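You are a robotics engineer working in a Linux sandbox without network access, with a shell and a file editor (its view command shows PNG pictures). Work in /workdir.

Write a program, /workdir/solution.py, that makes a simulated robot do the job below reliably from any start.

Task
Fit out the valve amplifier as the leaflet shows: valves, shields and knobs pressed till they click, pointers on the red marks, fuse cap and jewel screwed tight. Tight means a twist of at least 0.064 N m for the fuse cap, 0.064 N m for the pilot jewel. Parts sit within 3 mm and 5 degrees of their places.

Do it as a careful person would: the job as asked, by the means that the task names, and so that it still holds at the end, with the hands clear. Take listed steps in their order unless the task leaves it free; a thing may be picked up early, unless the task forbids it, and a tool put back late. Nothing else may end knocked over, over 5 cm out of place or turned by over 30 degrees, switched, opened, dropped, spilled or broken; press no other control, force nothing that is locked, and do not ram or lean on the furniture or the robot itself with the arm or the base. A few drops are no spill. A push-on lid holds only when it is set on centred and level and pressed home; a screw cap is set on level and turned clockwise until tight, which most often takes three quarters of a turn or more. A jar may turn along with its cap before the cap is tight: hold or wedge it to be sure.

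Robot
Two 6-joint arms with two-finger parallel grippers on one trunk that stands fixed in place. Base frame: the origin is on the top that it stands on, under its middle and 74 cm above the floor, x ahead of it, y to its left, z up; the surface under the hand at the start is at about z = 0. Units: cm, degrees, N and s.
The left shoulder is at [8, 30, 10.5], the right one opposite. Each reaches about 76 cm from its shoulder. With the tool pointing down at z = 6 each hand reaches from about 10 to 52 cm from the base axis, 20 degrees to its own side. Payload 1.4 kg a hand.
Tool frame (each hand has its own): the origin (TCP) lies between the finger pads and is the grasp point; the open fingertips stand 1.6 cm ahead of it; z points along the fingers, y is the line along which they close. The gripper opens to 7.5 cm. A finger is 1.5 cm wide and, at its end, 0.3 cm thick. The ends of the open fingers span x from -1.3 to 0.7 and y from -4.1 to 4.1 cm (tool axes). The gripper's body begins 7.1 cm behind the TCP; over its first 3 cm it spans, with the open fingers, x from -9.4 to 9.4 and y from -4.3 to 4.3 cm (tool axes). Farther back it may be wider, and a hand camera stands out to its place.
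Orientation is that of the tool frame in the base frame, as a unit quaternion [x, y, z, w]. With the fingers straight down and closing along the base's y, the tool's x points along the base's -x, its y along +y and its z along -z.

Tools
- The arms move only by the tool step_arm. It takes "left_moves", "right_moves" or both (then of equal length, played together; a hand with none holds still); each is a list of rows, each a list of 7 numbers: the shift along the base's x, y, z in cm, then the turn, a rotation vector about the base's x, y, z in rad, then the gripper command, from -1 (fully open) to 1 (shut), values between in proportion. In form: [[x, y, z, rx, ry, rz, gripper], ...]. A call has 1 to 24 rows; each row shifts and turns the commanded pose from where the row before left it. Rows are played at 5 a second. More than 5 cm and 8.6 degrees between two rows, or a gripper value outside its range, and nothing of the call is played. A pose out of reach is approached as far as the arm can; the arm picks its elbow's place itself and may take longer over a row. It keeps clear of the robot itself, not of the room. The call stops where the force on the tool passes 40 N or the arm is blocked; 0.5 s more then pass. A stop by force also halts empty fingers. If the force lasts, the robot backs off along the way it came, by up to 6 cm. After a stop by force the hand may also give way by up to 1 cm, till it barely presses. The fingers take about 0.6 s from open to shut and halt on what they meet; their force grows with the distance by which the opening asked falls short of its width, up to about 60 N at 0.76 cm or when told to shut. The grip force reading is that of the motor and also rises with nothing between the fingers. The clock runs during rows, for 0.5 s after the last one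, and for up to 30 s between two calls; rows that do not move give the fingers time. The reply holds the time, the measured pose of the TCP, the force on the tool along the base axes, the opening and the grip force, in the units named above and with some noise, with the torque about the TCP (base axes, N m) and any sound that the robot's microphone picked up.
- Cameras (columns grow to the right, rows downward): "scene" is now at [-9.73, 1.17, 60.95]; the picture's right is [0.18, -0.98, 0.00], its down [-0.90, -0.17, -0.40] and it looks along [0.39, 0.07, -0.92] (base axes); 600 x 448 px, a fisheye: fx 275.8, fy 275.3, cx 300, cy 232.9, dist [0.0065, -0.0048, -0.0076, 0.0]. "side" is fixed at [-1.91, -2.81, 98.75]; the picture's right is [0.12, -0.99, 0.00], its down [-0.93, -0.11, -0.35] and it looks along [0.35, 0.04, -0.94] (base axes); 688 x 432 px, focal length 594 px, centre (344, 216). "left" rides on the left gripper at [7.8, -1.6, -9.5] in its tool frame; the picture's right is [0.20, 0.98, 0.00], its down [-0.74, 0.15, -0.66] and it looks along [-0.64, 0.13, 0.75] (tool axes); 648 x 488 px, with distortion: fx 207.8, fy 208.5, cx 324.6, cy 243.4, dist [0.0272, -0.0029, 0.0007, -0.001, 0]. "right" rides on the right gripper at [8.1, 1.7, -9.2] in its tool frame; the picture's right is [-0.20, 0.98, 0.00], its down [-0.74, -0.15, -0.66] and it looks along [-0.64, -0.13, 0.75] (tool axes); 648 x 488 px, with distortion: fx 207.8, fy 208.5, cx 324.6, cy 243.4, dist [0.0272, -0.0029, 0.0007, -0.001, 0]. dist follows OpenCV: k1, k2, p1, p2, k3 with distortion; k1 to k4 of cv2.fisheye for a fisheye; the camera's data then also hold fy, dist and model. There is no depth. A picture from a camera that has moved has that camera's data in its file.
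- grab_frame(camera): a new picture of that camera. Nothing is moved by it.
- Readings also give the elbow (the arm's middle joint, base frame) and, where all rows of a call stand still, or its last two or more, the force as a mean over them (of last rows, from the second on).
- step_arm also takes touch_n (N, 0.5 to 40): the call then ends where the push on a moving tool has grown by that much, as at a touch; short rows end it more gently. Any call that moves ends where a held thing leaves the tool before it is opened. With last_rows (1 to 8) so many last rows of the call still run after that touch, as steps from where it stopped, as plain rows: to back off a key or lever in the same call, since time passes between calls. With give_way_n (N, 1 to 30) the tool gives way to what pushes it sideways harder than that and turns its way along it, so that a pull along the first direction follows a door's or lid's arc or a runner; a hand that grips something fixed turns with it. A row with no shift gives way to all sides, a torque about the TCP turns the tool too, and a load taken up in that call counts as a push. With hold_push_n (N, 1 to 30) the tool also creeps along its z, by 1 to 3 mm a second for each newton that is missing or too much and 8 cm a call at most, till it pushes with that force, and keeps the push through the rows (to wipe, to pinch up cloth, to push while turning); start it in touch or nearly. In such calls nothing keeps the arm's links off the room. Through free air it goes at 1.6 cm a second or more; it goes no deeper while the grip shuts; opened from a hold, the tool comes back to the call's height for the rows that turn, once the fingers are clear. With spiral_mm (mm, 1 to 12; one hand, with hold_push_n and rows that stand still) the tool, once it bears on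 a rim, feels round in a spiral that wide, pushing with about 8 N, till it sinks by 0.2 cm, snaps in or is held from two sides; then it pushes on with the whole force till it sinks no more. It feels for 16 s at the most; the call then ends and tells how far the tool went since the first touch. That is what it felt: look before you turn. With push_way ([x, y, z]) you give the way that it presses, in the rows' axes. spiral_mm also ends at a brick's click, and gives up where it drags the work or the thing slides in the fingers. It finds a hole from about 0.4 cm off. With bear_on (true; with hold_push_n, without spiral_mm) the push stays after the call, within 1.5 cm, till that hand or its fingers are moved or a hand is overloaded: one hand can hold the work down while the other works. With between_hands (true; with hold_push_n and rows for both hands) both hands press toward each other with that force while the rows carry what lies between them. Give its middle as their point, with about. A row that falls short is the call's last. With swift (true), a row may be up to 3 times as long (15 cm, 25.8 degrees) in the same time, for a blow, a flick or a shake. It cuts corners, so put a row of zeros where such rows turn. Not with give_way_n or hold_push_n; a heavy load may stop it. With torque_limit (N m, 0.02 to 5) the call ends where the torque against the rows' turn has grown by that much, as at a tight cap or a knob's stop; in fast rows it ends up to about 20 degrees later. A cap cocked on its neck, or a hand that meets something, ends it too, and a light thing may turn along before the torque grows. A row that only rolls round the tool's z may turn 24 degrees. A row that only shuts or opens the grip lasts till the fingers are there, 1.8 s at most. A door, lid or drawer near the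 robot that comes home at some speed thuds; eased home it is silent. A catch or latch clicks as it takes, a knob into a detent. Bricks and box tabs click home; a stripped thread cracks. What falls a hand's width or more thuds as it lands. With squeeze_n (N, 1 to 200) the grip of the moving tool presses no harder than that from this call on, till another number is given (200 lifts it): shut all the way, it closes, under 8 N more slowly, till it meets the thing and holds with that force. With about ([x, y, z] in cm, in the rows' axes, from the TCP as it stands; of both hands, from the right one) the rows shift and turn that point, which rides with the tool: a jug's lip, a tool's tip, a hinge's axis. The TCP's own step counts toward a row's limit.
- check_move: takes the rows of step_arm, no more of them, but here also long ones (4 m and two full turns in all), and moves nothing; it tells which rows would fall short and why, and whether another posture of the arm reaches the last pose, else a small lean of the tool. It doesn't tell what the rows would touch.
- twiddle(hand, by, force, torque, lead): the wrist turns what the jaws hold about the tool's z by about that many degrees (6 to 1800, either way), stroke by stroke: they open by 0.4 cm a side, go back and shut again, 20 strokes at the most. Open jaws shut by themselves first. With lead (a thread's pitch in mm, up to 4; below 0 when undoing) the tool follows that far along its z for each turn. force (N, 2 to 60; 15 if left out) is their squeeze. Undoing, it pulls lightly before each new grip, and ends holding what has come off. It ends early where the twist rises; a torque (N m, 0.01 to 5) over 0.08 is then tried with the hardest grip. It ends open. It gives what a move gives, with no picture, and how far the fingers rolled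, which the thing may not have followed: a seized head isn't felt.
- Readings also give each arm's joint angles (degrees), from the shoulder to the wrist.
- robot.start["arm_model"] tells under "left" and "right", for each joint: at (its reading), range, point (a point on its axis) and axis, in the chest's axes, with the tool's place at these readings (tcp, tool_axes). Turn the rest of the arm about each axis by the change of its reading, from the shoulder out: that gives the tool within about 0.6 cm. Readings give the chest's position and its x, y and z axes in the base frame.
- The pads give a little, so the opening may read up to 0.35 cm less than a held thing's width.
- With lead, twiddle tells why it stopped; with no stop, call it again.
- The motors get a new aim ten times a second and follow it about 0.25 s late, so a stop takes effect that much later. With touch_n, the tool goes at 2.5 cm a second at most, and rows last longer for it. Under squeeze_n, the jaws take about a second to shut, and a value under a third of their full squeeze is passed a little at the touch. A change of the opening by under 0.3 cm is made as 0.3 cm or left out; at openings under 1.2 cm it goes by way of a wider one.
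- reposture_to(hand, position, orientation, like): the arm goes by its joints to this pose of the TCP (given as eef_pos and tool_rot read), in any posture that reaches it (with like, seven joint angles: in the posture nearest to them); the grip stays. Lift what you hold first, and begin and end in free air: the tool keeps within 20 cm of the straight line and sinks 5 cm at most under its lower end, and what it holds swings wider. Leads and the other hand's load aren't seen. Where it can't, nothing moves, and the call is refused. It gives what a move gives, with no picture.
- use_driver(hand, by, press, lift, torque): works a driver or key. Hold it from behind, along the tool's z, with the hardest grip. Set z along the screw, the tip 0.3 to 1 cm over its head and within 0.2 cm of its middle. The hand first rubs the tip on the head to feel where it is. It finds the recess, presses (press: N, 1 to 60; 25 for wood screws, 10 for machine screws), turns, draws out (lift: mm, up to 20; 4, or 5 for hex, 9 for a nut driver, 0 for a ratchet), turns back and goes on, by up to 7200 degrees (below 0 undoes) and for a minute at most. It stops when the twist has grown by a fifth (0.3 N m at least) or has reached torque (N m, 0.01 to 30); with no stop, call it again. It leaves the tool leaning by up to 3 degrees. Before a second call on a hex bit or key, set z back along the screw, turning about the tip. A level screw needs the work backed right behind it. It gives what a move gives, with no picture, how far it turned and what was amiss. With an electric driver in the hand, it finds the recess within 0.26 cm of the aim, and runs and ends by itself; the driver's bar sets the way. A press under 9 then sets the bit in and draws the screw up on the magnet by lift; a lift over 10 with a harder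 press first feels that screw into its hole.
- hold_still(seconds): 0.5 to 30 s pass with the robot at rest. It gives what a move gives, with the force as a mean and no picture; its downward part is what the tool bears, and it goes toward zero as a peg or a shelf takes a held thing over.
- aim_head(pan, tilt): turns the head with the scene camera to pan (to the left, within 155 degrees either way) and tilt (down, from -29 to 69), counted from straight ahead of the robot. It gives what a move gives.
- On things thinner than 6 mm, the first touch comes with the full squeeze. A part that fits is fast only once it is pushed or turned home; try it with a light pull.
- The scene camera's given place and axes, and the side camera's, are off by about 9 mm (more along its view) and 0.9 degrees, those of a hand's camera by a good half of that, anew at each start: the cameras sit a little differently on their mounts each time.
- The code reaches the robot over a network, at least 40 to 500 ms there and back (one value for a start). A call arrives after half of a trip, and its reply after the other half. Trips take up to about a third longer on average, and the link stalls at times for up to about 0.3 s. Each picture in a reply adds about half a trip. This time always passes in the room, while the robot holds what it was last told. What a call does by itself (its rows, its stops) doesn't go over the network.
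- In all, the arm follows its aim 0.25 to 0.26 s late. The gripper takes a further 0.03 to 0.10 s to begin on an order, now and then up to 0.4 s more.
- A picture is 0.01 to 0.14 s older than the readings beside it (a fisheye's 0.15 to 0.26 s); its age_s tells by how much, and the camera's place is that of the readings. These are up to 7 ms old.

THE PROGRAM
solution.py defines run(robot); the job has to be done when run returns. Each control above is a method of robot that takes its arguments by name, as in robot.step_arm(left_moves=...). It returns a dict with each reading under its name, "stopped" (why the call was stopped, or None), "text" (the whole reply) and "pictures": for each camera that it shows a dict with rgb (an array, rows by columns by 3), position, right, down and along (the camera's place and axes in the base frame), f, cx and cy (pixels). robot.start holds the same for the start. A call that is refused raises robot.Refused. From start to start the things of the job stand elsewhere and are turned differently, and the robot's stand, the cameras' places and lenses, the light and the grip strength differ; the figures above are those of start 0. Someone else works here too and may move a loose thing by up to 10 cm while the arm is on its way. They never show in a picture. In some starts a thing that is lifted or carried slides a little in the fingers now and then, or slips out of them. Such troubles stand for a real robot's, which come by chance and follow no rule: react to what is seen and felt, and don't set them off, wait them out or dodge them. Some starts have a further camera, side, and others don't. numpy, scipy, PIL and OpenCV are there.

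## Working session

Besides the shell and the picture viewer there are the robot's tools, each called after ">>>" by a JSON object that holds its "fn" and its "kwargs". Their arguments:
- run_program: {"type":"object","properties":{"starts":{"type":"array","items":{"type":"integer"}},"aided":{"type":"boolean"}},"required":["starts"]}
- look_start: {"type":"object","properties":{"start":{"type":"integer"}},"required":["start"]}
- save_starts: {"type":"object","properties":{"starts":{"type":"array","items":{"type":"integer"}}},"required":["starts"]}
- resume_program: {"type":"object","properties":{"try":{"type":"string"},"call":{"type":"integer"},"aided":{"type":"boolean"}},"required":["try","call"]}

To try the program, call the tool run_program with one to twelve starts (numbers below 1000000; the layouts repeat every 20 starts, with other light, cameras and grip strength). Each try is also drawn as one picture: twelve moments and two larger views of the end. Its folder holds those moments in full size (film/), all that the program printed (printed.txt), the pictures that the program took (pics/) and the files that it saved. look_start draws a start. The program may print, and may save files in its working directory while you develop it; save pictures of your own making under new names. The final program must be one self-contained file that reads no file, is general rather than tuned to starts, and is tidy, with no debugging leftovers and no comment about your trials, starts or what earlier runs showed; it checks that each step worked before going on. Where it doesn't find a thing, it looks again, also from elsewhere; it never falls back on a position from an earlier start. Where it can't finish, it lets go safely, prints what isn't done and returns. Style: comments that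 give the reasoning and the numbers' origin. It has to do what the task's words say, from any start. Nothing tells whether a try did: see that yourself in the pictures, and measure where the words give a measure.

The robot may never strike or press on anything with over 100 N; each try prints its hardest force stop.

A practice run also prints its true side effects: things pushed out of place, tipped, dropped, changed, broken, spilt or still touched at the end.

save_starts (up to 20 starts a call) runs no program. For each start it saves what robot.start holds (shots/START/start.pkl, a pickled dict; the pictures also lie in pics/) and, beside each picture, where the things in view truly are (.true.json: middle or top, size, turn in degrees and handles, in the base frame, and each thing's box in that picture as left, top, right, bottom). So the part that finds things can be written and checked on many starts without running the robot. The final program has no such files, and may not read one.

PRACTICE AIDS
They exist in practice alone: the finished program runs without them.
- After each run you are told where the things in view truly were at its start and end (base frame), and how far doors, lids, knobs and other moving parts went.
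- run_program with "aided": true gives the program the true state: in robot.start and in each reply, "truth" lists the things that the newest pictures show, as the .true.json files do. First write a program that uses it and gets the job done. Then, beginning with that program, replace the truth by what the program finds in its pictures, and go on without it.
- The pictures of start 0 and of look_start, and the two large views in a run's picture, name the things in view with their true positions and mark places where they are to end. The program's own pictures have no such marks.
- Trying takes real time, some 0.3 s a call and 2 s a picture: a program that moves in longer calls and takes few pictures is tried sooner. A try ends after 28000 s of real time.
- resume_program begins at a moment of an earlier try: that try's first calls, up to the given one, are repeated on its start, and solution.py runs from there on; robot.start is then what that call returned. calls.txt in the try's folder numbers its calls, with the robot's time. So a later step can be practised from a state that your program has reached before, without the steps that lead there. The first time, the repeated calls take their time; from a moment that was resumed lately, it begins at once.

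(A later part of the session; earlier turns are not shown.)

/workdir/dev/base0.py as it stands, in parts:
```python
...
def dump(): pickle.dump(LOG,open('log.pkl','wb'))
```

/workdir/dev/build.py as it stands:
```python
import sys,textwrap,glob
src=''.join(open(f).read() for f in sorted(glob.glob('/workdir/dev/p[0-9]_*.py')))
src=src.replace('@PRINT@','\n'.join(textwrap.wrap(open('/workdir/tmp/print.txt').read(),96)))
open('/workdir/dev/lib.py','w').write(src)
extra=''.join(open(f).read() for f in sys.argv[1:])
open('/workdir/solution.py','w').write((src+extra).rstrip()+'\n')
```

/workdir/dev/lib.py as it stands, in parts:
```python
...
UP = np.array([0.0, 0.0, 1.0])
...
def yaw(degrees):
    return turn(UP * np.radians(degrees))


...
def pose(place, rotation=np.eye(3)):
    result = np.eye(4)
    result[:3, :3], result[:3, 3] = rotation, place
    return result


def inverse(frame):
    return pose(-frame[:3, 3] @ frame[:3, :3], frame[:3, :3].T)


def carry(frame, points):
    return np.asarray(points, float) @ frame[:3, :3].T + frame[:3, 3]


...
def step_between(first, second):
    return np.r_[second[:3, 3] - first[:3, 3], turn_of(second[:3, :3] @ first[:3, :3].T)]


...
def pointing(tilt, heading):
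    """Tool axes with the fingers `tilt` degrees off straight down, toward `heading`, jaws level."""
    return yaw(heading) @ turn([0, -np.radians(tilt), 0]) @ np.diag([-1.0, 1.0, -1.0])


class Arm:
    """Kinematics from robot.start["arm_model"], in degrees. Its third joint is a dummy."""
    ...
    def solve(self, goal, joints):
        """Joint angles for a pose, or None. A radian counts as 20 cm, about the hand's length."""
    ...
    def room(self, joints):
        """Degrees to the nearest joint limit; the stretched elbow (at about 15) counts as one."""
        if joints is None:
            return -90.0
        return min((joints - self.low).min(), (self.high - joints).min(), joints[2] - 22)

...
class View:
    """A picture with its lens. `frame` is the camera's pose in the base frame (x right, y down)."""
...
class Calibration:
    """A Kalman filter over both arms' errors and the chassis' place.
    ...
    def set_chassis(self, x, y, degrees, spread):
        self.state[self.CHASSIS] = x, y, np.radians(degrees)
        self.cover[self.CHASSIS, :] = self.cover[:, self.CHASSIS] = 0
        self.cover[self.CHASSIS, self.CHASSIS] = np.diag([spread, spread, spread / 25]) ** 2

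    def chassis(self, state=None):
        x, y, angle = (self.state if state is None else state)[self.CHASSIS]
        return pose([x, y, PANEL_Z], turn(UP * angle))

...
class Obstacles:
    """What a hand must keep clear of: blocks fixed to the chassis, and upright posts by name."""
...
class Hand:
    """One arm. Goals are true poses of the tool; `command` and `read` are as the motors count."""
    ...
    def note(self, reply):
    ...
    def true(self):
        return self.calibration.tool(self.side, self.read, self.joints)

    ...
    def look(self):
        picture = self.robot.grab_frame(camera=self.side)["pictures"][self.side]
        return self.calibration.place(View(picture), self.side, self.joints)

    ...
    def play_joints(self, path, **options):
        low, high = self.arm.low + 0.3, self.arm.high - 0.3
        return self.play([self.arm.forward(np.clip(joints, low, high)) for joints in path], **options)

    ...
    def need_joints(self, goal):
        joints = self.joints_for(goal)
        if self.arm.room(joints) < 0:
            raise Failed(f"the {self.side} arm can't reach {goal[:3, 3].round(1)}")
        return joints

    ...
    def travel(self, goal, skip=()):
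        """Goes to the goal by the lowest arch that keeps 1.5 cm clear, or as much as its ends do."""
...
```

```bash
cd /workdir && cat runs/008_start5/out.txt | cut -c1-250
```

```text
left [46, 46, 43, 48, 49] True
right [42, 44, 39, 48, 47] True
mode 2
== fuse 1.0447471059401097 56.027137016602026 1.7 -46.497052842136014
truth (array([ 1.9 , 30.96, -3.82]), np.float64(0.5), 0)
  settled [-0.    0.05 -0.14] [ 0.15 -0.26 -0.11  0.18  0.07  0.16] 5.8
at [ 0.06  0.07 -0.07  0.01  0.   -0.  ]
width 0.53 []
truth (array([ 2.  , 30.96, -3.82]), np.float64(0.5), 0)
held [1.05 0.   3.68]
watch 20 16 43.502947157863986
  settled [ 0.11 -0.03 -0.03] [ 0.15  0.17 -0.29  0.55  0.1   0.24] 6.1
  settled [ 0.05 -0.04 -0.05] [ 0.03 -0.01 -0.13  0.27 -0.04 -0.22] 5.7
  settled [0.03 0.12 0.07] [ 0.21  0.37 -0.19  0.08 -0.01 -0.05] 5.7
hover tip [-0.    0.08  2.19] truth (array([-2.42, 12.44,  3.38]), np.float64(258.5), 2) apart 3.0046556787772776
down 1.4 [ 0.17 -0.08  1.65] [ 0.3 -0.8  2.1] (array([-2.22, 12.25,  2.88]), np.float64(258.5), 3) []
down 1.0 [ 0.18 -0.09  1.18] [-1.2 -0.8  2.4] (array([-2.22, 12.25,  2.38]), np.float64(258.5), 3) []
down 0.6 [ 0.19 -0.08  0.93] [-0.1 -0.9  1.8] (array([-2.22, 12.25,  2.08]), np.float64(258.5), 3) []
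down 0.2 [ 0.17 -0.12  0.53] [-0.9 -0.1  1.5] (array([-2.22, 12.25,  1.78]), np.float64(258.5), 3) []
down -0.2 [ 0.17 -0.12  0.36] [-0.3 -1.1  6.3] (array([-2.22, 12.25,  1.58]), np.float64(258.5), 3) []
END (array([-2.21, 12.15,  1.58]), np.float64(259.5), 0) []
== fuse cap 1.5666666666666667 11.588870627169042
arc -47 ##########....#####............#########..#######
-121.51264575654052 -166.5126457565405
truth (array([-5.78, 29.96, -4.02]), np.float64(0.5), 0)
  settled [-0.12  0.07 -0.11] [ 0.06 -0.3  -0.12 -0.09 -0.16 -0.08] 5.8
at [-0.05  0.04 -0.07  0.    0.    0.  ]
width 2.01 []
truth (array([-5.88, 30.16, -4.02]), np.float64(-0.5), 1)
held [-0.09  0.    3.01]
watch 26 12 35.0
  settled [-0.1   0.04 -0.01] [-0.09  0.22 -0.25  0.1   0.03 -0.35] 6.1
  settled [0.01 0.01 0.03] [-0.03 -0.16  0.22 -0.24 -0.1   0.02] 5.7
hover tip [0.   0.01 3.63] truth (array([-2.02, 12.45,  4.78]), np.float64(226.5), 1) apart 2.439721300104896
down 2.9 [-0.02 -0.14  3.04] [ 0.9 -1.4  0.8] []
down 2.6 [ 0.02 -0.1   2.73] [ 2.2 -4.   2.2] []
down 2.3 [ 0.01 -0.16  2.41] [ 0.5 -2.2  1.9] []
down 2.0 [-0.07 -0.04  2.03] [ 1.4 -2.7  0.2] []
down 1.7 [-0.02 -0.13  1.94] [ 0.9 -1.4  2.8] []
down 1.4 [-0.04 -0.14  1.93] [ 1.6 -2.8  5.3] []
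down 1.1 [ 0.02 -0.09  1.91] [ 2.5 -3.4  7.2] []
down 0.8 [ 0.02 -0.09  1.9 ] [ 0.3 -1.8  8.7] []
down 0.5 [ 0.04 -0.08  1.86] [ 1.8 -1.6 10. ] []
set (array([-2.02, 12.45,  3.08]), np.float64(226.5), 3)
stroke 0 15.0 lag 0.96 mz 0.09 z 1.76 [-1.3 -1.3 11.5] 2.01 []
stroke 0 30.0 lag 1.12 mz 0.09 z 1.66 [-1.8  0.2  7.7] 2.01 []
stroke 0 44.999999999999986 lag 1.23 mz 0.1 z 1.30 [-2.1  1.   8.3] 2.02 []
(array([-2.21, 12.05,  2.48]), np.float64(177.5), 6)
stroke 1 15.0 lag 1.13 mz 0.08 z 0.72 [-1.1 -2.2  1.9] 2.06 []
stroke 1 30.0 lag 1.00 mz 0.08 z 0.65 [-2.5  1.3  1.9] 2.11 []
stroke 1 44.999999999999986 lag 1.54 mz 0.06 z 0.62 [-5.5  6.4  1.6] 2.12 []
(array([-2.21, 12.15,  2.48]), np.float64(137.5), 0)
stroke 2 15.0 lag 0.69 mz 0.08 z 0.64 [-1.9  0.1 -0.4] 2.02 []
stroke 2 30.0 lag 1.05 mz 0.06 z 0.60 [-4.7  3.4  0.1] 2.06 []
stroke 2 44.999999999999986 lag 1.22 mz 0.05 z 0.54 [-4.4  4.6  3.2] 2.11 []
(array([-2.21, 12.15,  2.48]), np.float64(92.5), 0)
stroke 3 15.0 lag 1.00 mz 0.08 z 0.63 [-2.1  2.6 -0.3] 2.06 []
stroke 3 30.0 lag 1.19 mz 0.05 z 0.57 [-2.7  1.3  1.8] 2.09 []
stroke 3 44.999999999999986 lag 1.05 mz 0.1 z 0.53 [-3.   5.9 -0.2] 2.14 []
(array([-2.21, 12.15,  2.48]), np.float64(46.5), 0)
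stroke 4 15.0 lag 0.61 mz 0.07 z 0.53 [-2.8  1.9 -0.4] 2.01 []
stroke 4 30.0 lag 1.18 mz 0.12 z 0.51 [-3.5  4.   0.6] 2.06 []
stroke 4 44.999999999999986 lag 1.36 mz 0.04 z 0.47 [-3.4  3.1  1.7] 2.11 []
(array([-2.21, 12.15,  2.38]), np.float64(1.5), 0)
stroke 5 15.0 lag 0.48 mz 0.08 z 0.65 [-3.   3.  -1.1] 2.06 []
stroke 5 30.0 lag 0.85 mz 0.09 z 0.62 [-2.7  4.5 -0.1] 2.09 []
stroke 5 44.999999999999986 lag 1.13 mz 0.06 z 0.57 [-3.   2.3  2.1] 2.14 []
(array([-2.21, 12.15,  2.38]), np.float64(-41.5), 0)
stroke 6 15.0 lag 0.94 mz 0.06 z 0.64 [1.  1.  0.7] 2.02 []
stroke 6 30.0 lag 1.47 mz 0.08 z 0.62 [-0.9  0.4  2.5] 2.06 []
stroke 6 44.999999999999986 lag 1.32 mz 0.0 z 0.55 [-1.8  3.5  3.4] 2.11 []
(array([-2.21, 12.15,  2.38]), np.float64(-86.5), 0)
stroke 7 15.0 lag 0.54 mz 0.08 z 0.57 [-4.1  4.7 -0.1] 2.06 []
stroke 7 30.0 lag 1.22 mz 0.08 z 0.54 [-2.3  3.3  1.4] 2.09 []
stroke 7 44.999999999999986 lag 0.88 mz 0.06 z 0.49 [-6.1  7.8  0.4] 2.14 []
(array([-2.21, 12.15,  2.38]), np.float64(231.5), 0)
stroke 8 15.0 lag 0.02 mz 0.06 z 0.54 [-0.8  0.2  1.5] 2.02 []
stroke 8 30.0 lag 0.53 mz 0.04 z 0.53 [-0.5  1.   1.5] 2.06 []
stroke 8 44.999999999999986 lag 0.96 mz 0.03 z 0.45 [-4.2  5.1 -0.7] 2.11 []
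(array([-2.21, 12.15,  2.38]), np.float64(184.5), 0)
END (array([-2.21, 12.15,  2.38]), np.float64(184.5), 0) []
== jewel over 15 1.5454488400896609 -48.690555047747964 0.6104043941105992 -71.24857644334617
truth (array([-5.71, 23.46, -4.42]), np.float64(0.5), 0)
  settled [-0.04 -0.05 -0.1 ] [-0.16 -0.12 -0.17  0.23 -0.07 -0.39] 5.5
at [ 0.02 -0.07  1.52 -0.   -0.    0.01]
width 0.0 []
truth (array([-5.71, 23.46, -4.42]), np.float64(0.5), 0)
held [0.66 0.   3.36]
no watch
  settled [-0.   -0.08  0.07] [-0.03  0.06  0.04  0.15  0.05  0.11] 6.3
  settled [-0.12 -0.    0.14] [-0.08  0.1   0.15 -0.23  0.12 -0.25] 5.6
  settled [-0.15 -0.04 -0.04] [-0.05  0.36 -0.7   0.59  0.35 -0.12] 5.6
hover tip [-0.19 -0.02  0.34] truth (array([-5.71, 23.46, -4.42]), np.float64(0.5), 0) apart 2.959951451756913
END (array([-5.71, 23.46, -4.42]), np.float64(0.5), 0) []
== pilot jewel -9 None
arc 39 ##......................................#########
159.4956907175778 119.49569071757779
```

```bash
cd /workdir
cat > dev/s6.py <<'E'


import pickle
np.set_printoptions(precision=2,suppress=True,linewidth=200)
OUT=open('out.txt','w');LOG=[]
def P(*a): print(*a,file=OUT,flush=True)
def run(robot):
    st=robot.start
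    arms={h:Arm(st,h) for h in('left','right')}
    seats={h:inverse(pose(st[h+'_eef_pos'],Rotation.from_quat(st[h+'_tool_rot']).as_matrix()))@View(st['pictures'][h]).given for h in arms}
    C=Calibration(arms,seats);t=st['truth'][0];C.set_chassis(*t['centre'][:2],t['yaw']+90,.5)
    O=Obstacles(C);H={h:Hand(robot,h,C,O) for h in arms};H['left'].other=H['right'];H['right'].other=H['left']
    for y in(24.5,31): q=carry(C.chassis(),[8.5,y,0]);O.posts[y]=(q[0],q[1],1.7,11)
    L=H['left'];G=C.chassis()@pose([-2,4,6],pointing(20,-40));L.travel(G);q0=L.need_joints(G)
    steps=[]
    for d in list(np.arange(0,1.61,.1))+list(np.arange(1.5,-1.61,-.1))+list(np.arange(-1.4,1.6,.2)):
        L.play_joints([q0+d]*2);v=L.look() if abs(d*10%4)<.01 or abs(d*10%4-4)<.01 else None
        P('%.1f'%d,L.joints-q0,L.force,L.reply['left_moment'],'' if v is None else step_between(G,L.true())*[1,1,1,57,57,57]-step_between(G,L.read)*[1,1,1,57,57,57]);steps.append((d,L.joints-q0))
    for k in range(3):
        L.note(robot.hold_still(seconds=1.0));P('hold',L.joints-q0)
    rng=np.random.default_rng(0);res=[]
    L.travel(C.chassis()@pose([-6,22,8.5],pointing(20,0)))
    for k in range(260):
        r=rng.uniform(10,27);az=rng.uniform(-70,40);T=pose(L.arm.foot*[1,1,0]+yaw(az)[:,0]*r+UP*rng.uniform(2.5,18),pointing(rng.uniform(0,45),az+rng.uniform(-70,70)))
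        q=L.arm.solve(T,L.joints)
        if L.arm.room(q)<1: continue
        txt=robot.check_move(left_moves=[[*map(float,step_between(L.command,T)),-1]])['text'];res.append((q,T,txt))
        if k<25: P(round(r),T[2,3].round(),txt)
    pickle.dump((steps,res),open('log.pkl','wb'))
E
python3 dev/build.py dev/s6.py
```

```text
(no output)
```

>>> {"fn": "run_program", "kwargs": {"starts": [5], "aided": true}}

```text
start 5: the program ran to its end; ended at 145 s after 342 calls; force stops 0; side effects: none; picture: runs/009_start5/film.png
truly, at the start (base frame, cm): amplifier chassis middle [27.5, -2.6, 6.4], turned -91.0 degrees; mains fuse middle [30.2, 28.3, 2.7], turned -91.0 degrees; rectifier valve middle [30.1, 21.8, 5.6], turned -91.0 degrees; power valve middle [36.7, 28.1, 6.3], turned -91.0 degrees; power valve middle [36.6, 21.6, 6.3], turned -91.0 degrees; preamp valve middle [35.9, -26.4, 3.8], turned -91.0 degrees; preamp valve middle [35.8, -31.4, 3.8], turned -91.0 degrees; preamp valve middle [35.6, -36.4, 3.8], turned -91.0 degrees; valve shield middle [28.4, -24.2, 4.0], turned -91.0 degrees; valve shield middle [28.3, -30.4, 4.0], turned -91.0 degrees; valve shield middle [28.1, -36.6, 4.0], turned -91.0 degrees; fuse cap middle [22.5, 27.5, 2.5], turned -91.0 degrees; pilot jewel middle [22.3, 21.0, 2.1], turned -91.0 degrees; pointer knob middle [21.4, -23.6, 2.2], turned -56.0 degrees; pointer knob middle [21.2, -30.1, 2.2], turned -141.0 degrees; pointer knob middle [21.2, -36.0, 2.2], turned -76.0 degrees
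truly, at the end (base frame, cm): amplifier chassis middle [27.5, -2.6, 6.4], turned -91.0 degrees; rectifier valve middle [30.1, 21.8, 5.6], turned -91.0 degrees; power valve middle [36.7, 28.1, 6.3], turned -91.0 degrees; power valve middle [36.6, 21.6, 6.3], turned -91.0 degrees; preamp valve middle [35.9, -26.4, 3.8], turned -91.0 degrees; preamp valve middle [35.8, -31.4, 3.8], turned -91.0 degrees; preamp valve middle [35.6, -36.4, 3.8], turned -91.0 degrees; valve shield middle [28.4, -24.2, 4.0], turned -91.0 degrees; valve shield middle [28.3, -30.4, 4.0], turned -91.0 degrees; valve shield middle [28.1, -36.6, 4.0], turned -91.0 degrees; fuse cap middle [22.5, 27.5, 2.5], turned -91.0 degrees; pilot jewel middle [22.3, 21.0, 2.1], turned -91.0 degrees; pointer knob middle [21.4, -23.6, 2.2], turned -56.0 degrees; pointer knob middle [21.2, -30.1, 2.2], turned -141.0 degrees; pointer knob middle [21.2, -36.0, 2.2], turned -76.0 degrees; amplifier job board middle [29.0, -2.7, 1.5], turned -91.0 degrees
```

```bash
cd /workdir && cut -c1-260 runs/009_start5/out.txt
```

```text
0.0 [ 0.05 -0.47  0.32  0.61 -0.48  0.05] [-2.   3.3 -2. ] [-0.01, 0.03, -0.04] [ 0.16 -0.06 -0.49  0.77 -1.16 -1.52]
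0.1 [ 0.02 -0.42  0.25  0.57 -0.58  0.03] [-2.   1.9 -1.4] [0.03, 0.04, 0.01] 
0.2 [ 0.11 -0.41  0.32  0.44 -0.22  0.17] [-0.9  1.7 -0.5] [0.02, -0.01, -0.08] 
0.3 [ 0.16 -0.4   0.3   0.44 -0.2   0.22] [ 0.6  1.2 -0.2] [0.01, 0.01, -0.01] 
0.4 [ 0.16  0.04  0.41  0.47 -0.21  0.13] [1.3 0.  0. ] [-0.03, -0.01, -0.01] [ 0.2  -0.01 -0.49  0.77 -1.16 -1.35]
0.5 [ 0.17  0.06  0.41  0.45 -0.2   0.14] [-0.3  0.6  0.6] [-0.03, 0.0, -0.05] 
0.6 [0.24 0.31 0.31 0.72 0.01 0.5 ] [0.2 1.3 0.3] [-0.02, 0.06, -0.06] 
0.7 [0.49 0.29 0.4  0.61 0.36 0.44] [0.  0.3 0.4] [-0.03, 0.03, 0.0] 
0.8 [0.63 0.31 0.55 0.76 0.46 0.57] [-1.2  2.8 -0.8] [-0.11, 0.03, -0.11] [ 0.2  -0.01 -0.49  0.73 -1.11 -1.38]
0.9 [0.82 0.28 0.82 0.72 0.56 0.9 ] [ 0.8 -0.9  2.2] [-0.01, 0.05, -0.05] 
1.0 [0.84 0.37 0.74 0.87 0.58 0.83] [1.3 0.2 1.1] [-0.03, -0.01, -0.05] 
1.1 [0.95 0.49 0.9  0.83 0.74 1.03] [-0.2 -0.6  1.4] [-0.04, 0.05, -0.02] 
1.2 [1.04 0.61 1.07 1.04 0.83 1.06] [ 0.1  1.3 -0.7] [0.0, 0.0, -0.02] [ 0.21 -0.01 -0.5   0.73 -1.1  -1.35]
1.3 [1.02 0.6  1.17 1.03 0.75 1.06] [ 0.5 -0.4  1.4] [0.0, 0.05, -0.07] 
1.4 [1.11 0.89 1.42 1.15 0.85 0.95] [0.3 0.9 0.7] [-0.05, 0.05, -0.02] 
1.5 [1.36 1.02 1.33 1.3  0.97 1.46] [0.3 1.8 0.6] [-0.01, 0.03, -0.02] 
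1.6 [1.39 1.04 1.43 1.34 0.99 1.38] [-1.   2.8 -0.5] [-0.03, 0.0, 0.04] [ 0.22 -0.02 -0.51  0.7  -1.05 -1.36]
1.5 [1.37 0.97 1.52 1.33 1.   1.47] [0.7 1.2 0.8] [-0.05, 0.02, 0.0] 
1.4 [1.38 1.12 1.37 1.48 1.03 1.49] [-0.5  0.9 -1.3] [-0.05, -0.02, 0.01] 
1.3 [1.36 1.08 1.39 1.42 1.09 1.45] [ 0.8 -0.8  0.7] [-0.01, 0.03, 0.02] 
1.2 [1.29 1.06 1.45 1.36 1.07 1.38] [-1.3  1.  -1.4] [-0.05, 0.0, -0.03] [ 0.19 -0.03 -0.5   0.74 -1.05 -1.44]
1.1 [1.06 0.97 1.58 1.08 0.91 1.28] [-0.2 -0.1  0.7] [0.02, 0.0, 0.05] 
1.0 [1.16 1.   1.28 1.26 1.   1.36] [ 1.2 -1.2 -1.6] [-0.01, 0.01, -0.02] 
0.9 [1.1  1.03 1.25 1.26 0.98 1.29] [-1.5  0.9 -1.2] [-0.02, 0.02, -0.02] 
0.8 [1.07 0.96 1.31 1.02 1.04 1.36] [-1.   0.1 -0.3] [-0.01, 0.01, -0.01] [ 0.07 -0.08 -0.52  0.79 -1.05 -1.6 ]
0.7 [0.86 0.97 0.98 1.03 0.58 0.94] [-0.7 -2.5  0.6] [0.04, -0.05, 0.07] 
0.6 [0.87 1.04 0.89 1.11 0.67 0.94] [ 0.6 -0.1 -1.4] [0.02, -0.01, 0.0] 
0.5 [0.84 0.86 0.96 0.81 0.7  0.99] [-0.5 -1.2 -0.9] [0.04, 0.03, 0.0] 
0.4 [0.82 1.01 0.7  0.92 0.69 0.97] [-0.8  0.3 -1.4] [0.05, -0.01, 0.07] [ 0.07 -0.09 -0.51  0.83 -1.1  -1.6 ]
0.3 [0.86 0.88 0.68 0.65 0.72 0.95] [ 0.6 -0.5  0.2] [0.0, 0.0, 0.02] 
0.2 [0.63 0.87 0.52 0.39 0.66 0.7 ] [ 0.4 -1.9 -0.2] [0.0, 0.02, 0.05] 
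0.1 [0.28 0.71 0.54 0.29 0.34 0.72] [-1.5 -0.1 -0.4] [0.02, -0.01, 0.07] 
-0.0 [0.34 0.64 0.43 0.35 0.54 0.52] [ 0.1 -1.2 -0.6] [0.04, 0.04, 0.06] [ 0.09 -0.06 -0.53  0.89 -1.17 -1.61]
-0.1 [0.26 0.62 0.26 0.32 0.41 0.55] [-1.   0.6 -3. ] [0.04, -0.04, 0.05] 
-0.2 [0.07 0.6  0.18 0.35 0.08 0.26] [-0.3 -0.7 -0.7] [0.04, -0.04, 0.0] 
-0.3 [-0.11  0.26  0.18 -0.14 -0.13 -0.06] [-0.7 -1.1 -1.8] [0.03, -0.01, 0.03] 
-0.4 [-0.28  0.17  0.14 -0.28 -0.15 -0.25] [-0.6  0.8 -2.4] [0.03, -0.02, 0.03] [ 0.14 -0.06 -0.52  0.87 -1.21 -1.64]
-0.5 [-0.27  0.2   0.03 -0.29 -0.07 -0.14] [ 0.6 -0.9 -0.3] [0.04, -0.02, 0.03] 
-0.6 [-0.47  0.21 -0.31 -0.33 -0.42 -0.19] [-0.4 -0.2 -1.6] [0.03, -0.01, 0.04] 
-0.7 [-0.54  0.05 -0.37 -0.39 -0.45 -0.57] [-1.3 -0.4 -1.5] [0.03, -0.03, 0.09] 
-0.8 [-0.49  0.07 -0.6  -0.38 -0.29 -0.45] [-1.1 -0.4 -0.9] [0.04, 0.02, 0.05] [ 0.14 -0.08 -0.52  0.87 -1.24 -1.66]
-0.9 [-0.61 -0.44 -0.71 -0.99 -0.46 -0.52] [ 0.4 -1.3  0.8] [0.03, -0.02, 0.03] 
-1.0 [-0.59 -0.38 -0.83 -0.86 -0.35 -0.51] [-0.7 -2.1 -0.2] [0.03, -0.02, 0.06] 
-1.1 [-0.82 -0.71 -0.75 -0.9  -0.82 -0.71] [ 0.1 -2.2  0.4] [0.03, -0.01, 0.05] 
-1.2 [-1.08 -0.59 -0.93 -0.84 -0.89 -0.8 ] [-0.6  0.5 -1.4] [0.0, -0.01, 0.09] [ 0.13 -0.09 -0.48  0.88 -1.29 -1.66]
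-1.3 [-1.16 -0.77 -1.24 -1.08 -1.16 -1.05] [ 1.  -4.4  1.5] [0.06, 0.02, 0.07] 
-1.4 [-1.34 -0.68 -1.4  -0.94 -1.13 -1.19] [ 0.2 -0.9 -1.4] [0.04, 0.03, 0.03] 
-1.5 [-1.34 -0.85 -1.45 -1.29 -1.33 -1.25] [-1.7  0.6 -1.6] [0.0, -0.09, -0.02] 
-1.6 [-1.49 -0.89 -1.45 -1.27 -1.23 -1.39] [-0.6 -0.2 -1.4] [0.03, -0.08, 0.05] [ 0.16 -0.09 -0.48  0.91 -1.34 -1.71]
-1.4 [-1.42 -0.88 -1.5  -1.16 -1.27 -1.35] [ 0.  -0.3 -0.2] [0.0, -0.05, 0.01] 
-1.2 [-1.25 -1.01 -1.25 -1.36 -1.16 -1.31] [ 1.9 -0.8  0.6] [-0.04, -0.03, 0.0] [ 0.25 -0.   -0.47  0.85 -1.3  -1.54]
-1.0 [-1.18 -0.96 -1.23 -1.27 -1.12 -1.35] [ 1.8 -1.2  1.5] [-0.02, 0.0, -0.05] 
-0.8 [-1.17 -0.86 -0.99 -0.66 -1.15 -1.11] [ 1.3 -0.4  0.2] [0.0, 0.03, -0.02] [ 0.27  0.01 -0.48  0.79 -1.26 -1.48]
-0.6 [-1.06 -0.85 -0.99 -0.65 -1.14 -1.12] [ 2.2 -0.1  1.2] [0.0, -0.01, -0.03] 
-0.4 [-0.74 -0.77 -0.61 -0.38 -0.8  -0.79] [-0.8  3.4 -1.4] [-0.06, 0.03, -0.01] [ 0.28  0.01 -0.44  0.74 -1.22 -1.46]
-0.2 [-0.54 -0.72 -0.52 -0.45 -0.61 -0.51] [0.2 2.  0.6] [-0.02, 0.05, -0.11] 
-0.0 [-0.38 -0.73  0.01 -0.43 -0.65 -0.39] [0.  0.3 0.2] [-0.01, 0.03, -0.12] [ 0.25  0.02 -0.47  0.75 -1.22 -1.5 ]
0.2 [-0.03 -0.48  0.09 -0.21 -0.16  0.05] [0.1 0.2 1.4] [-0.02, 0.0, -0.07] 
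0.4 [-0.01 -0.25  0.27 -0.2  -0.19 -0.02] [ 0.3 -0.1  0.8] [-0.02, 0.05, -0.05] [ 0.27  0.02 -0.44  0.72 -1.18 -1.45]
0.6 [0.29 0.19 0.66 0.29 0.13 0.37] [-0.1  0.1 -0.3] [-0.04, -0.03, -0.02] 
0.8 [0.41 0.07 0.85 0.14 0.22 0.36] [0.3 0.4 1. ] [-0.01, 0.03, -0.04] [ 0.26  0.01 -0.45  0.72 -1.14 -1.47]
1.0 [0.76 0.35 0.91 0.69 0.71 0.73] [0.  1.3 1.1] [-0.06, 0.04, -0.06] 
1.2 [0.77 0.78 0.77 1.03 0.8  0.65] [-0.2  1.1  0.2] [-0.03, 0.01, -0.03] [ 0.24  0.02 -0.45  0.72 -1.13 -1.46]
1.4 [0.88 0.9  0.92 1.08 1.07 0.99] [1.8 0.  0.8] [-0.01, 0.02, -0.08] 
hold [0.89 0.89 0.96 1.06 1.08 1.  ]
hold [0.97 0.88 0.99 1.04 1.1  1.08]
hold [0.97 0.82 1.09 0.94 0.99 0.98]
21 3.0 every row is in reach
26 14.0 every row is in reach
24 16.0 every row is in reach
13 11.0 every row is in reach
10 13.0 every row is in reach
17 18.0 every row is in reach
22 5.0 every row is in reach
15 16.0 every row is in reach
20 12.0 every row is in reach
25 12.0 every row is in reach
23 16.0 every row is in reach
13 15.0 every row is in reach
17 4.0 left hand would fall short: row 1 (row 1: the arm would meet the robot's body; short by 5.7 cm and 36.0 degrees; no clear posture reaches the last pose from here; it does with the tool turned by [-3.0, 13.0, -7.0] degrees about the base axes)
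21 17.0 every row is in reach
21 9.0 left hand would fall short: row 1 (row 1: the arm would meet the robot's body; short by 6.7 cm and 12.0 degrees; no clear posture reaches the last pose from here; it does with the tool turned by [-12.0, 5.0, -7.0] degrees about the base axes)
17 18.0 every row is in reach
23 11.0 every row is in reach
22 17.0 every row is in reach
26 3.0 every row is in reach
26 18.0 every row is in reach
18 15.0 every row is in reach
19 17.0 every row is in reach
20 14.0 every row is in reach
19 4.0 left hand would fall short: row 1 (row 1: the arm would meet the robot's body; short by 15.3 cm and 23.0 degrees; another posture of the arm reaches the last pose)
16 17.0 every row is in reach
```

```bash
cd /workdir && cat > tmp/sc.py <<'E'
import sys,pickle;sys.path.insert(0,'dev')
from lib import *
np.set_printoptions(precision=1,suppress=True,linewidth=200)
st=pickle.load(open('shots/5/start.pkl','rb'));A=Arm(st,'left');print(A.foot,A.points,A.low,A.high)
steps,res=pickle.load(open('runs/009_start5/log.pkl','rb'))
rows=[]
for q,T,txt in res:
    cam=carry(T,[7.8,-1.6,-9.5])-A.foot*[1,1,0];ok='every row' in txt
    rows.append((np.hypot(*cam[:2]),cam[2],ok,q,T,txt))
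for r in sorted(rows,key=lambda r:r[0]):
    if r[0]<13.5 or not r[2]: print('%.1f %.1f'%r[:2],r[2],r[3],'' if r[2] else r[5][40:200])
E
python3 tmp/sc.py | cut -c1-230
```

```text
[ 6.  30.   6.4] [[ 6.  30.   6.4]
 [ 8.  30.  10.5]
 [19.3 29.9 34.4]
 [44.5 29.6 35.3]
 [48.3 29.6 27.8]
 [44.3 29.6 24.4]] [-148.  -88.    2.  -88.    2. -118.] [173. 118. 175.  88. 178. 118.]
1.9 6.5 False [ 39.9 -68.5 159.4  52.   71.3 -23. ] : the arm would meet the robot's body; short by 7.0 cm and 37.0 degrees; no clear posture reaches the last pose from here; it does with the tool turned by [-8.0
2.0 18.1 True [ -8.6 -62.3 131.5  70.8  92.5   3. ] 
2.4 14.3 False [ 30.1 -55.9 141.1  59.8  81.7 -11.7] : the arm would meet the robot's body; short by 1.8 cm and 13.0 degrees; no clear posture reaches the last pose from here; it does with the tool turned by [3.0,
2.4 10.6 False [-26.2 -66.2 150.   54.3  74.2 -16.9] : the arm would meet the robot's body; short by 6.1 cm and 9.0 degrees; no clear posture reaches the last pose from here)
2.5 23.2 True [ 41.5 -35.6 119.9  81.1  89.4  -2.2] 
2.7 10.3 False [-13.9 -42.1 150.6  53.1  84.8 -15.2] : the arm would meet the robot's body; short by 7.5 cm and 2.0 degrees; no clear posture reaches the last pose from here; it does with the tool turned by [-19.0
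3.1 18.3 True [-24.6 -35.5 131.7  70.5  87.6 -10.2] 
3.8 18.2 True [ 41.7 -53.9 131.5  62.8  91.8   2.2] 
4.2 16.5 True [-18.7 -49.  137.8  72.4  95.5  15.7] 
4.2 18.1 True [ -2.2 -51.8 130.2  66.5  65.2 -30.8] 
4.3 21.9 True [ 30.  -43.5 122.4  76.5  96.1  13.1] 
4.6 18.1 True [  2.1 -55.  132.2  76.3 102.4  23.2] 
4.7 8.2 False [ 10.5 -59.  155.4  64.1  67.6 -47.1] : the arm would meet the robot's body; short by 8.3 cm and 35.0 degrees; no clear posture reaches the last pose from here; it does with the tool turned by [10.0
4.7 17.4 True [ 66.8 -55.2 134.1  74.7 102.6  23.7] 
4.7 21.2 True [ 33.  -44.6 123.   66.5  88.2  -2.6] 
4.8 20.5 True [ 28.5 -40.1 126.3  74.6  94.7  13.2] 
4.9 21.2 True [ -9.7 -41.1 122.4  70.6  76.9 -22.9] 
4.9 11.0 False [-20.5 -51.7 149.   53.2  97.   12.1] : the arm would meet the robot's body; short by 3.8 cm and 7.0 degrees; no clear posture reaches the last pose from here; it does with the tool turned by [2.0, 
5.0 19.6 True [ -3.1 -50.3 127.6  60.5  82.9  -7.7] 
5.1 10.9 False [-28.2 -48.8 149.4  55.1  97.5  16.1] : the arm would meet the robot's body; short by 4.0 cm and 9.0 degrees; no clear posture reaches the last pose from here; it does with the tool turned by [-1.0,
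5.2 11.8 False [-18.4 -55.6 146.7  71.2  67.5 -50.1] : the arm would meet the robot's body; short by 7.3 cm and 19.0 degrees; no clear posture reaches the last pose from here; it does with the tool turned by [-2.0
5.2 23.3 True [ 58.3 -26.2 118.5  81.3  87.8 -19. ] 
5.5 13.8 False [-35.5 -53.4 141.2  54.3  67.7 -26. ] : the arm would meet the robot's body; short by 6.1 cm and 9.0 degrees; no clear posture reaches the last pose from here; it does with the tool turned by [-11.0
5.8 12.7 True [ 36.4 -53.5 145.6  65.2 102.4  27.1] 
5.8 11.7 False [ 11.6 -52.5 146.9  54.  100.8  17. ] : the arm would meet the robot's body; short by 1.7 cm and 2.0 degrees; no clear posture reaches the last pose from here; it does with the tool turned by [-2.0,
5.9 20.6 True [ 28.8 -30.2 124.1  71.9  91.    4. ] 
5.9 13.4 False [-27.2 -19.2 140.   58.9  89.9 -18.8] : the arm would meet the robot's body; short by 8.8 cm and 8.0 degrees; no clear posture reaches the last pose from here; it does with the tool turned by [-15.0
6.1 16.3 True [ 61.  -32.7 133.5  60.3  86.2 -11. ] 
6.1 12.1 False [ 66.9 -60.3 145.3  64.8 114.9  35.9] : the arm would meet the robot's body; short by 0.7 cm and 2.0 degrees; no clear posture reaches the last pose from here; it does with the tool turned by [6.0, 
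6.2 19.8 True [ 29.7 -45.3 123.9  73.3  58.3 -44.6] 
6.2 19.9 True [ 50.  -31.1 125.3  70.9  83.3 -23.6] 
6.3 21.3 True [-31.6 -33.7 120.9  70.1  81.8 -18.8] 
6.3 11.1 False [ 49.4 -43.8 150.4  59.9  96.5  25.2] : the arm would meet the robot's body; short by 1.4 cm and 2.0 degrees; no clear posture reaches the last pose from here; it does with the tool turned by [6.0, 
6.3 13.7 False [ 28.4 -27.  138.4  55.6  87.5 -10.6] : the arm would meet the robot's body; short by 2.0 cm and 8.0 degrees; no clear posture reaches the last pose from here; it does with the tool turned by [-1.0,
6.5 14.7 False [-23.  -24.6 137.8  61.7  87.6 -24.8] : the arm would meet the robot's body; short by 7.7 cm and 5.0 degrees; no clear posture reaches the last pose from here; it does with the tool turned by [-15.0
6.5 17.4 True [  8.1 -53.8 133.3  78.3 109.9  39.7] 
6.6 9.1 False [ 10.4 -47.  151.6  39.2  81.4 -11.5] : the arm would meet the robot's body; short by 3.9 cm and 11.0 degrees; no clear posture reaches the last pose from here; it does with the tool turned by [-22.
6.8 15.7 True [-31.1 -35.3 136.4  62.3  94.8  15.7] 
7.0 14.1 False [  8.8 -15.5 135.7  59.2  89.9  -7.2] : the arm would meet the robot's body; short by 2.4 cm and 4.0 degrees; no clear posture reaches the last pose from here; it does with the tool turned by [-14.0
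7.0 15.8 True [ 41.4 -42.7 136.2  60.4  99.2  18.2] 
7.0 9.9 False [ 56.9 -36.6 148.6  44.9  94.5  10.5] : the arm would meet the robot's body; short by 1.9 cm and 7.0 degrees; no clear posture reaches the last pose from here; it does with the tool turned by [11.0,
7.0 11.3 False [ 72.4 -58.7 148.   69.6 112.7  44.9] : the arm would meet the robot's body; short by 0.7 cm and 1.0 degrees; no clear posture reaches the last pose from here; it does with the tool turned by [6.0, 
7.2 20.1 True [ 34.6 -36.9 128.5  77.5  95.5  26.5] 
7.3 14.3 False [-35.9 -32.5 137.6  58.1  80.2 -29.2] : the arm would meet the robot's body; short by 8.6 cm and 2.0 degrees; another posture of the arm reaches the last pose)
7.3 13.4 False [ -0.5 -40.4 143.   65.8  77.1 -47. ] : the arm would meet the robot's body; short by 6.7 cm and 23.0 degrees; another posture of the arm reaches the last pose)
7.4 9.0 False [ 41.6 -36.4 149.5  44.9  75.5 -31.9] : the arm would meet the robot's body; short by 5.7 cm and 36.0 degrees; no clear posture reaches the last pose from here; it does with the tool turned by [-3.0
7.5 22.7 True [ 15.2 -33.9 116.9  77.4  73.6 -38.4] 
7.5 21.1 True [ 48.2 -24.5 121.9  74.   91.5   9.6] 
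7.6 11.2 False [-29.2 -24.2 144.6  52.4  85.6 -31.8] : the arm would meet the robot's body; short by 11.6 cm and 6.0 degrees; another posture of the arm reaches the last pose)
7.7 17.2 True [ -5.3 -37.1 132.7  66.2  98.   23. ] 
7.9 23.6 True [ -9.1 -28.5 115.7  80.4  80.8 -35.9] 
8.0 24.8 True [ 70.8 -23.4 111.9  82.1  84.6 -29.5] 
8.1 10.7 False [ 51.4 -44.6 147.5  38.7  85.8  -5.3] : the arm would meet the robot's body; short by 2.2 cm and 14.0 degrees; no clear posture reaches the last pose from here; it does with the tool turned by [5.0,
8.1 21.9 True [  0.2 -28.4 117.7  69.2  82.7 -17.9] 
8.2 17.8 True [ 58.8 -30.  129.4  64.5  94.3  14.7] 
8.4 11.5 False [ 10.8 -24.5 145.5  55.1  86.8 -39.4] : the arm would meet the robot's body; short by 8.1 cm and 27.0 degrees; another posture of the arm reaches the last pose)
8.4 22.4 True [ 57.2 -31.8 116.8  65.7  86.6  -6. ] 
8.5 21.9 True [-31.6 -38.7 119.9  71.3 104.4  25.6] 
8.6 12.6 True [-31.5 -26.6 141.3  54.2  93.9  19. ] 
8.6 17.7 True [  7.  -30.2 130.1  65.   95.3  19. ] 
8.7 11.0 False [-32.  -48.  147.8  37.3  90.   -0. ] : the arm would meet the robot's body; short by 6.7 cm and 12.0 degrees; no clear posture reaches the last pose from here; it does with the tool turned by [-12.
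8.7 19.3 True [ 73.3 -35.7 131.3  79.3  83.5 -51.4] 
8.8 16.9 True [ 24.7 -41.5 130.3  62.9  58.2 -44.3] 
8.8 18.2 True [ 21.5 -28.9 126.1  59.5  84.6 -12.4] 
8.9 9.7 False [-26.2 -42.9 147.4  47.6  60.  -43.4] : the arm would meet the robot's body; short by 7.8 cm and 16.0 degrees; another posture of the arm reaches the last pose)
8.9 15.2 True [ 60.4 -39.3 135.9  49.4  93.9   5.8] 
8.9 10.7 True [ 29.8 -29.9 144.8  46.9  96.1  17.8] 
9.1 12.8 True [ 17.1 -28.3 139.9  55.9  79.9 -38.5] 
9.1 9.7 True [ 35.3 -44.  149.4  44.3 105.5  24.6] 
9.1 10.0 True [ 28.1 -53.3 147.4  68.6 128.   63.2] 
9.1 11.0 False [ 12.1 -51.5 148.4  68.2 111.5  53.9] : the arm would meet the robot's body; short by 2.7 cm and 8.0 degrees; no clear posture reaches the last pose from here; it does with the tool turned by [-21.0
9.2 15.9 True [ 78.3 -47.9 136.   49.9 104.8  15.9] 
9.2 16.9 True [ 60.5 -21.7 128.1  60.5  90.9   3.7] 
9.3 6.9 False [ -45.1  -38.   150.1   82.9   48.2 -112. ] : the arm would meet the robot's body; short by 9.3 cm and 42.0 degrees; no clear posture reaches the last pose from here)
9.3 15.7 False [ 30.7 -44.1 135.1  83.6  63.  -78.3] : the arm would meet the robot's body; short by 0.3 cm and 3.0 degrees; no clear posture reaches the last pose from here)
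9.5 12.6 True [  0.6 -31.1 145.7  60.2  93.7  34.9] 
9.6 4.8 False [ 31.2 -44.3 161.1  19.9  93.5   3.8] : the arm would meet the robot's body; short by 1.2 cm and 3.0 degrees; no clear posture reaches the last pose from here; it does with the tool turned by [-10.0
9.7 18.8 True [ 34.5 -21.1 122.7  63.7  86.  -14.7] 
9.7 11.2 False [-31.7 -36.2 145.   59.6  71.7 -56.8] : the arm would meet the robot's body; short by 10.9 cm and 16.0 degrees; another posture of the arm reaches the last pose)
9.9 16.9 True [-43.  -38.3 128.   81.7  52.8 -76. ] 
9.9 21.6 True [ -3.4 -40.1 124.9  85.6 101.2  48.9] 
10.1 9.9 False [ 34.9 -50.6 148.9  69.5 119.4  66.2] : the arm would meet the robot's body; short by 2.1 cm and 6.0 degrees; no clear posture reaches the last pose from here; it does with the tool turned by [-17.0
10.1 18.6 True [ 18.  -30.2 130.4  72.6  95.   34.5] 
10.1 17.1 True [ 52.6 -40.4 135.   74.5 101.9  46.8] 
10.2 22.8 True [ 25.6 -31.8 120.8  85.4  81.2 -57.2] 
10.2 19.7 True [ 37.  -31.8 123.9  75.3  72.6 -53.1] 
10.3 9.3 False [  8.6 -30.1 145.5  38.3  74.4 -28.6] : the arm would meet the robot's body; short by 2.7 cm and 9.0 degrees; another posture of the arm reaches the last pose)
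10.3 6.3 False [  3.2 -34.3 154.1  23.5  80.  -13. ] : the arm would meet the robot's body; short by 5.4 cm and 10.0 degrees; another posture of the arm reaches the last pose)
10.3 7.6 False [-20.5 -38.7 151.7  31.5  66.6 -29.1] : the arm would meet the robot's body; short by 8.2 cm and 13.0 degrees; another posture of the arm reaches the last pose)
10.4 20.3 True [  4.  -27.3 119.8  66.3  76.  -32.1] 
10.4 12.7 True [-16.7 -17.4 134.6  49.1  85.8 -16.6] 
10.4 8.4 True [ 28.3 -32.2 148.8  31.   92.5   4. ] 
10.4 24.2 True [  6.1 -13.  108.1  78.5  88.7 -11.5] 
10.5 7.3 False [  3.7 -38.7 151.3  61.9  57.7 -79.8] : the arm would meet the robot's body; short by 8.3 cm and 53.0 degrees; no clear posture reaches the last pose from here; it does with the tool turned by [-1.0
10.5 12.0 True [ 20.  -41.6 143.   50.5 109.9  32.5] 
10.6 19.3 True [ 68.  -29.8 128.8  75.9  83.  -54. ] 
10.6 15.2 True [ 23.8 -20.8 132.5  58.5  93.5  19.4] 
10.7 9.3 True [ 32.6 -41.1 149.1  38.7 107.3  24.3] 
10.8 21.9 True [ 49.7 -28.7 116.6  62.   92.8   4.8] 
10.8 20.9 True [-29.  -37.5 123.4  80.  106.6  48.8] 
10.9 22.9 True [ 44.  -15.2 112.2  75.5  91.3   9.6] 
11.0 13.9 True [ 11.1 -33.  136.1  42.6  80.7 -13.3] 
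11.1 15.1 True [-16.1 -33.5 140.   67.3  96.   44.3] 
11.1 23.8 True [-32.1 -29.8 119.5  85.8  94.1  42.8] 
11.2 20.4 True [ 71.4 -27.5 126.   77.7  84.6 -54.3] 
11.2 18.3 True [  9.9 -34.9 127.5  66.6 106.6  37. ] 
11.3 11.4 True [  1.8 -29.9 140.9  36.7  88.5  -2.4] 
11.3 19.9 True [  4.9 -28.4 120.3  66.   70.2 -39.8] 
11.3 13.6 True [ 59.6 -22.5 133.3  46.2  85.4 -10.6] 
11.3 15.8 True [ -3.4 -37.1 133.4  46.8  99.5  12.4] 
11.4 22.2 True [-16.1 -32.5 119.7  80.5 102.5  45. ] 
11.5 13.2 True [ 11.4 -29.2 136.9  45.2  97.3  14. ] 
11.5 8.1 False [ -22.1  -35.9  147.6   75.7   54.3 -102.6] : the arm would meet the robot's body; short by 9.0 cm and 51.0 degrees; no clear posture reaches the last pose from here; it does with the tool turned by [-5.0
11.6 21.2 True [ 49.6 -37.8 123.   84.2 107.4  57.9] 
11.8 11.9 True [ -2.7 -44.1 142.   59.  124.9  53.2] 
11.9 11.5 True [ 50.5 -44.6 142.2  61.3 129.5  58.7] 
11.9 14.6 True [-12.3 -19.8 134.7  59.5  93.3  30.3] 
11.9 9.5 False [  8.7 -34.5 143.1  55.3  49.4 -66. ] : the arm would meet the robot's body; short by 2.9 cm and 32.0 degrees; another posture of the arm reaches the last pose)
11.9 14.8 True [ 57.1 -33.  133.6  69.4  64.4 -67.6] 
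12.0 18.3 True [  0.7 -10.9 120.5  66.   87.9 -24.9] 
12.1 10.2 True [-25.8 -18.8 138.9  37.6  83.6 -15.2] 
12.1 20.7 True [ 13.6 -27.5 124.2  78.7  82.3 -59. ] 
12.1 23.1 True [ -6.2 -12.7 111.1  76.8  91.3  15.1] 
12.2 12.5 False [ -5.5 -45.  142.7  78.9 117.5  82.6] : the arm would meet the robot's body; short by 6.1 cm and 29.0 degrees; no clear posture reaches the last pose from here)
12.4 16.3 True [  0.6 -35.8 131.1  44.5  68.2 -23.7] 
12.6 15.0 True [ -6.3 -31.8 132.3  70.5  63.1 -70.8] 
12.6 14.9 True [ 17.3 -17.7 131.1  57.2  94.4  25.2] 
12.6 18.5 True [ -4.9 -29.9 130.7  73.5  96.3  47.8] 
12.7 19.0 True [ 53.1 -38.5 126.4  82.7 113.9  68. ] 
12.8 19.7 True [ 56.4 -16.2 116.8  61.4  89.6  -1.1] 
12.8 7.8 True [-12.7 -36.2 150.4  45.9 115.4  49.8] 
12.8 19.9 True [-22.6 -16.9 117.2  63.4  93.1  10.4] 
13.2 17.2 True [-42.5 -20.7 128.6  65.4  94.8  35.4] 
13.2 20.9 True [-19.5 -21.4 114.8  60.3  78.8 -21.4] 
13.2 6.4 False [ 45.5 -35.8 151.   77.7 127.4 110.7] : the arm would meet the robot's body; short by 5.5 cm and 22.0 degrees; no clear posture reaches the last pose from here)
13.3 10.2 False [  7.3 -38.  143.4  85.5 126.5 108.1] : the arm would meet the robot's body; short by 7.1 cm and 36.0 degrees; no clear posture reaches the last pose from here)
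13.3 14.5 True [ 55.8 -34.  134.4  51.7 111.6  34.8] 
13.9 10.3 False [-35.6 -29.3 139.9  69.3  55.4 -89.8] : the arm would meet the robot's body; short by 9.8 cm and 34.0 degrees; another posture of the arm reaches the last pose)
15.0 6.2 False [-53.1 -22.8 145.4  50.9  52.6 -79.3] : the arm would meet the robot's body; short by 15.3 cm and 23.0 degrees; another posture of the arm reaches the last pose)
15.3 7.7 False [ 42.  -23.1 141.   56.1  46.5 -81.3] : the arm would meet the robot's body; short by 6.4 cm and 57.0 degrees; another posture of the arm reaches the last pose)
17.8 7.0 False [-52.2 -15.8 139.   48.8  51.8 -77.3] : the arm would meet the robot's body; short by 16.3 cm and 22.0 degrees; another posture of the arm reaches the last pose)
```

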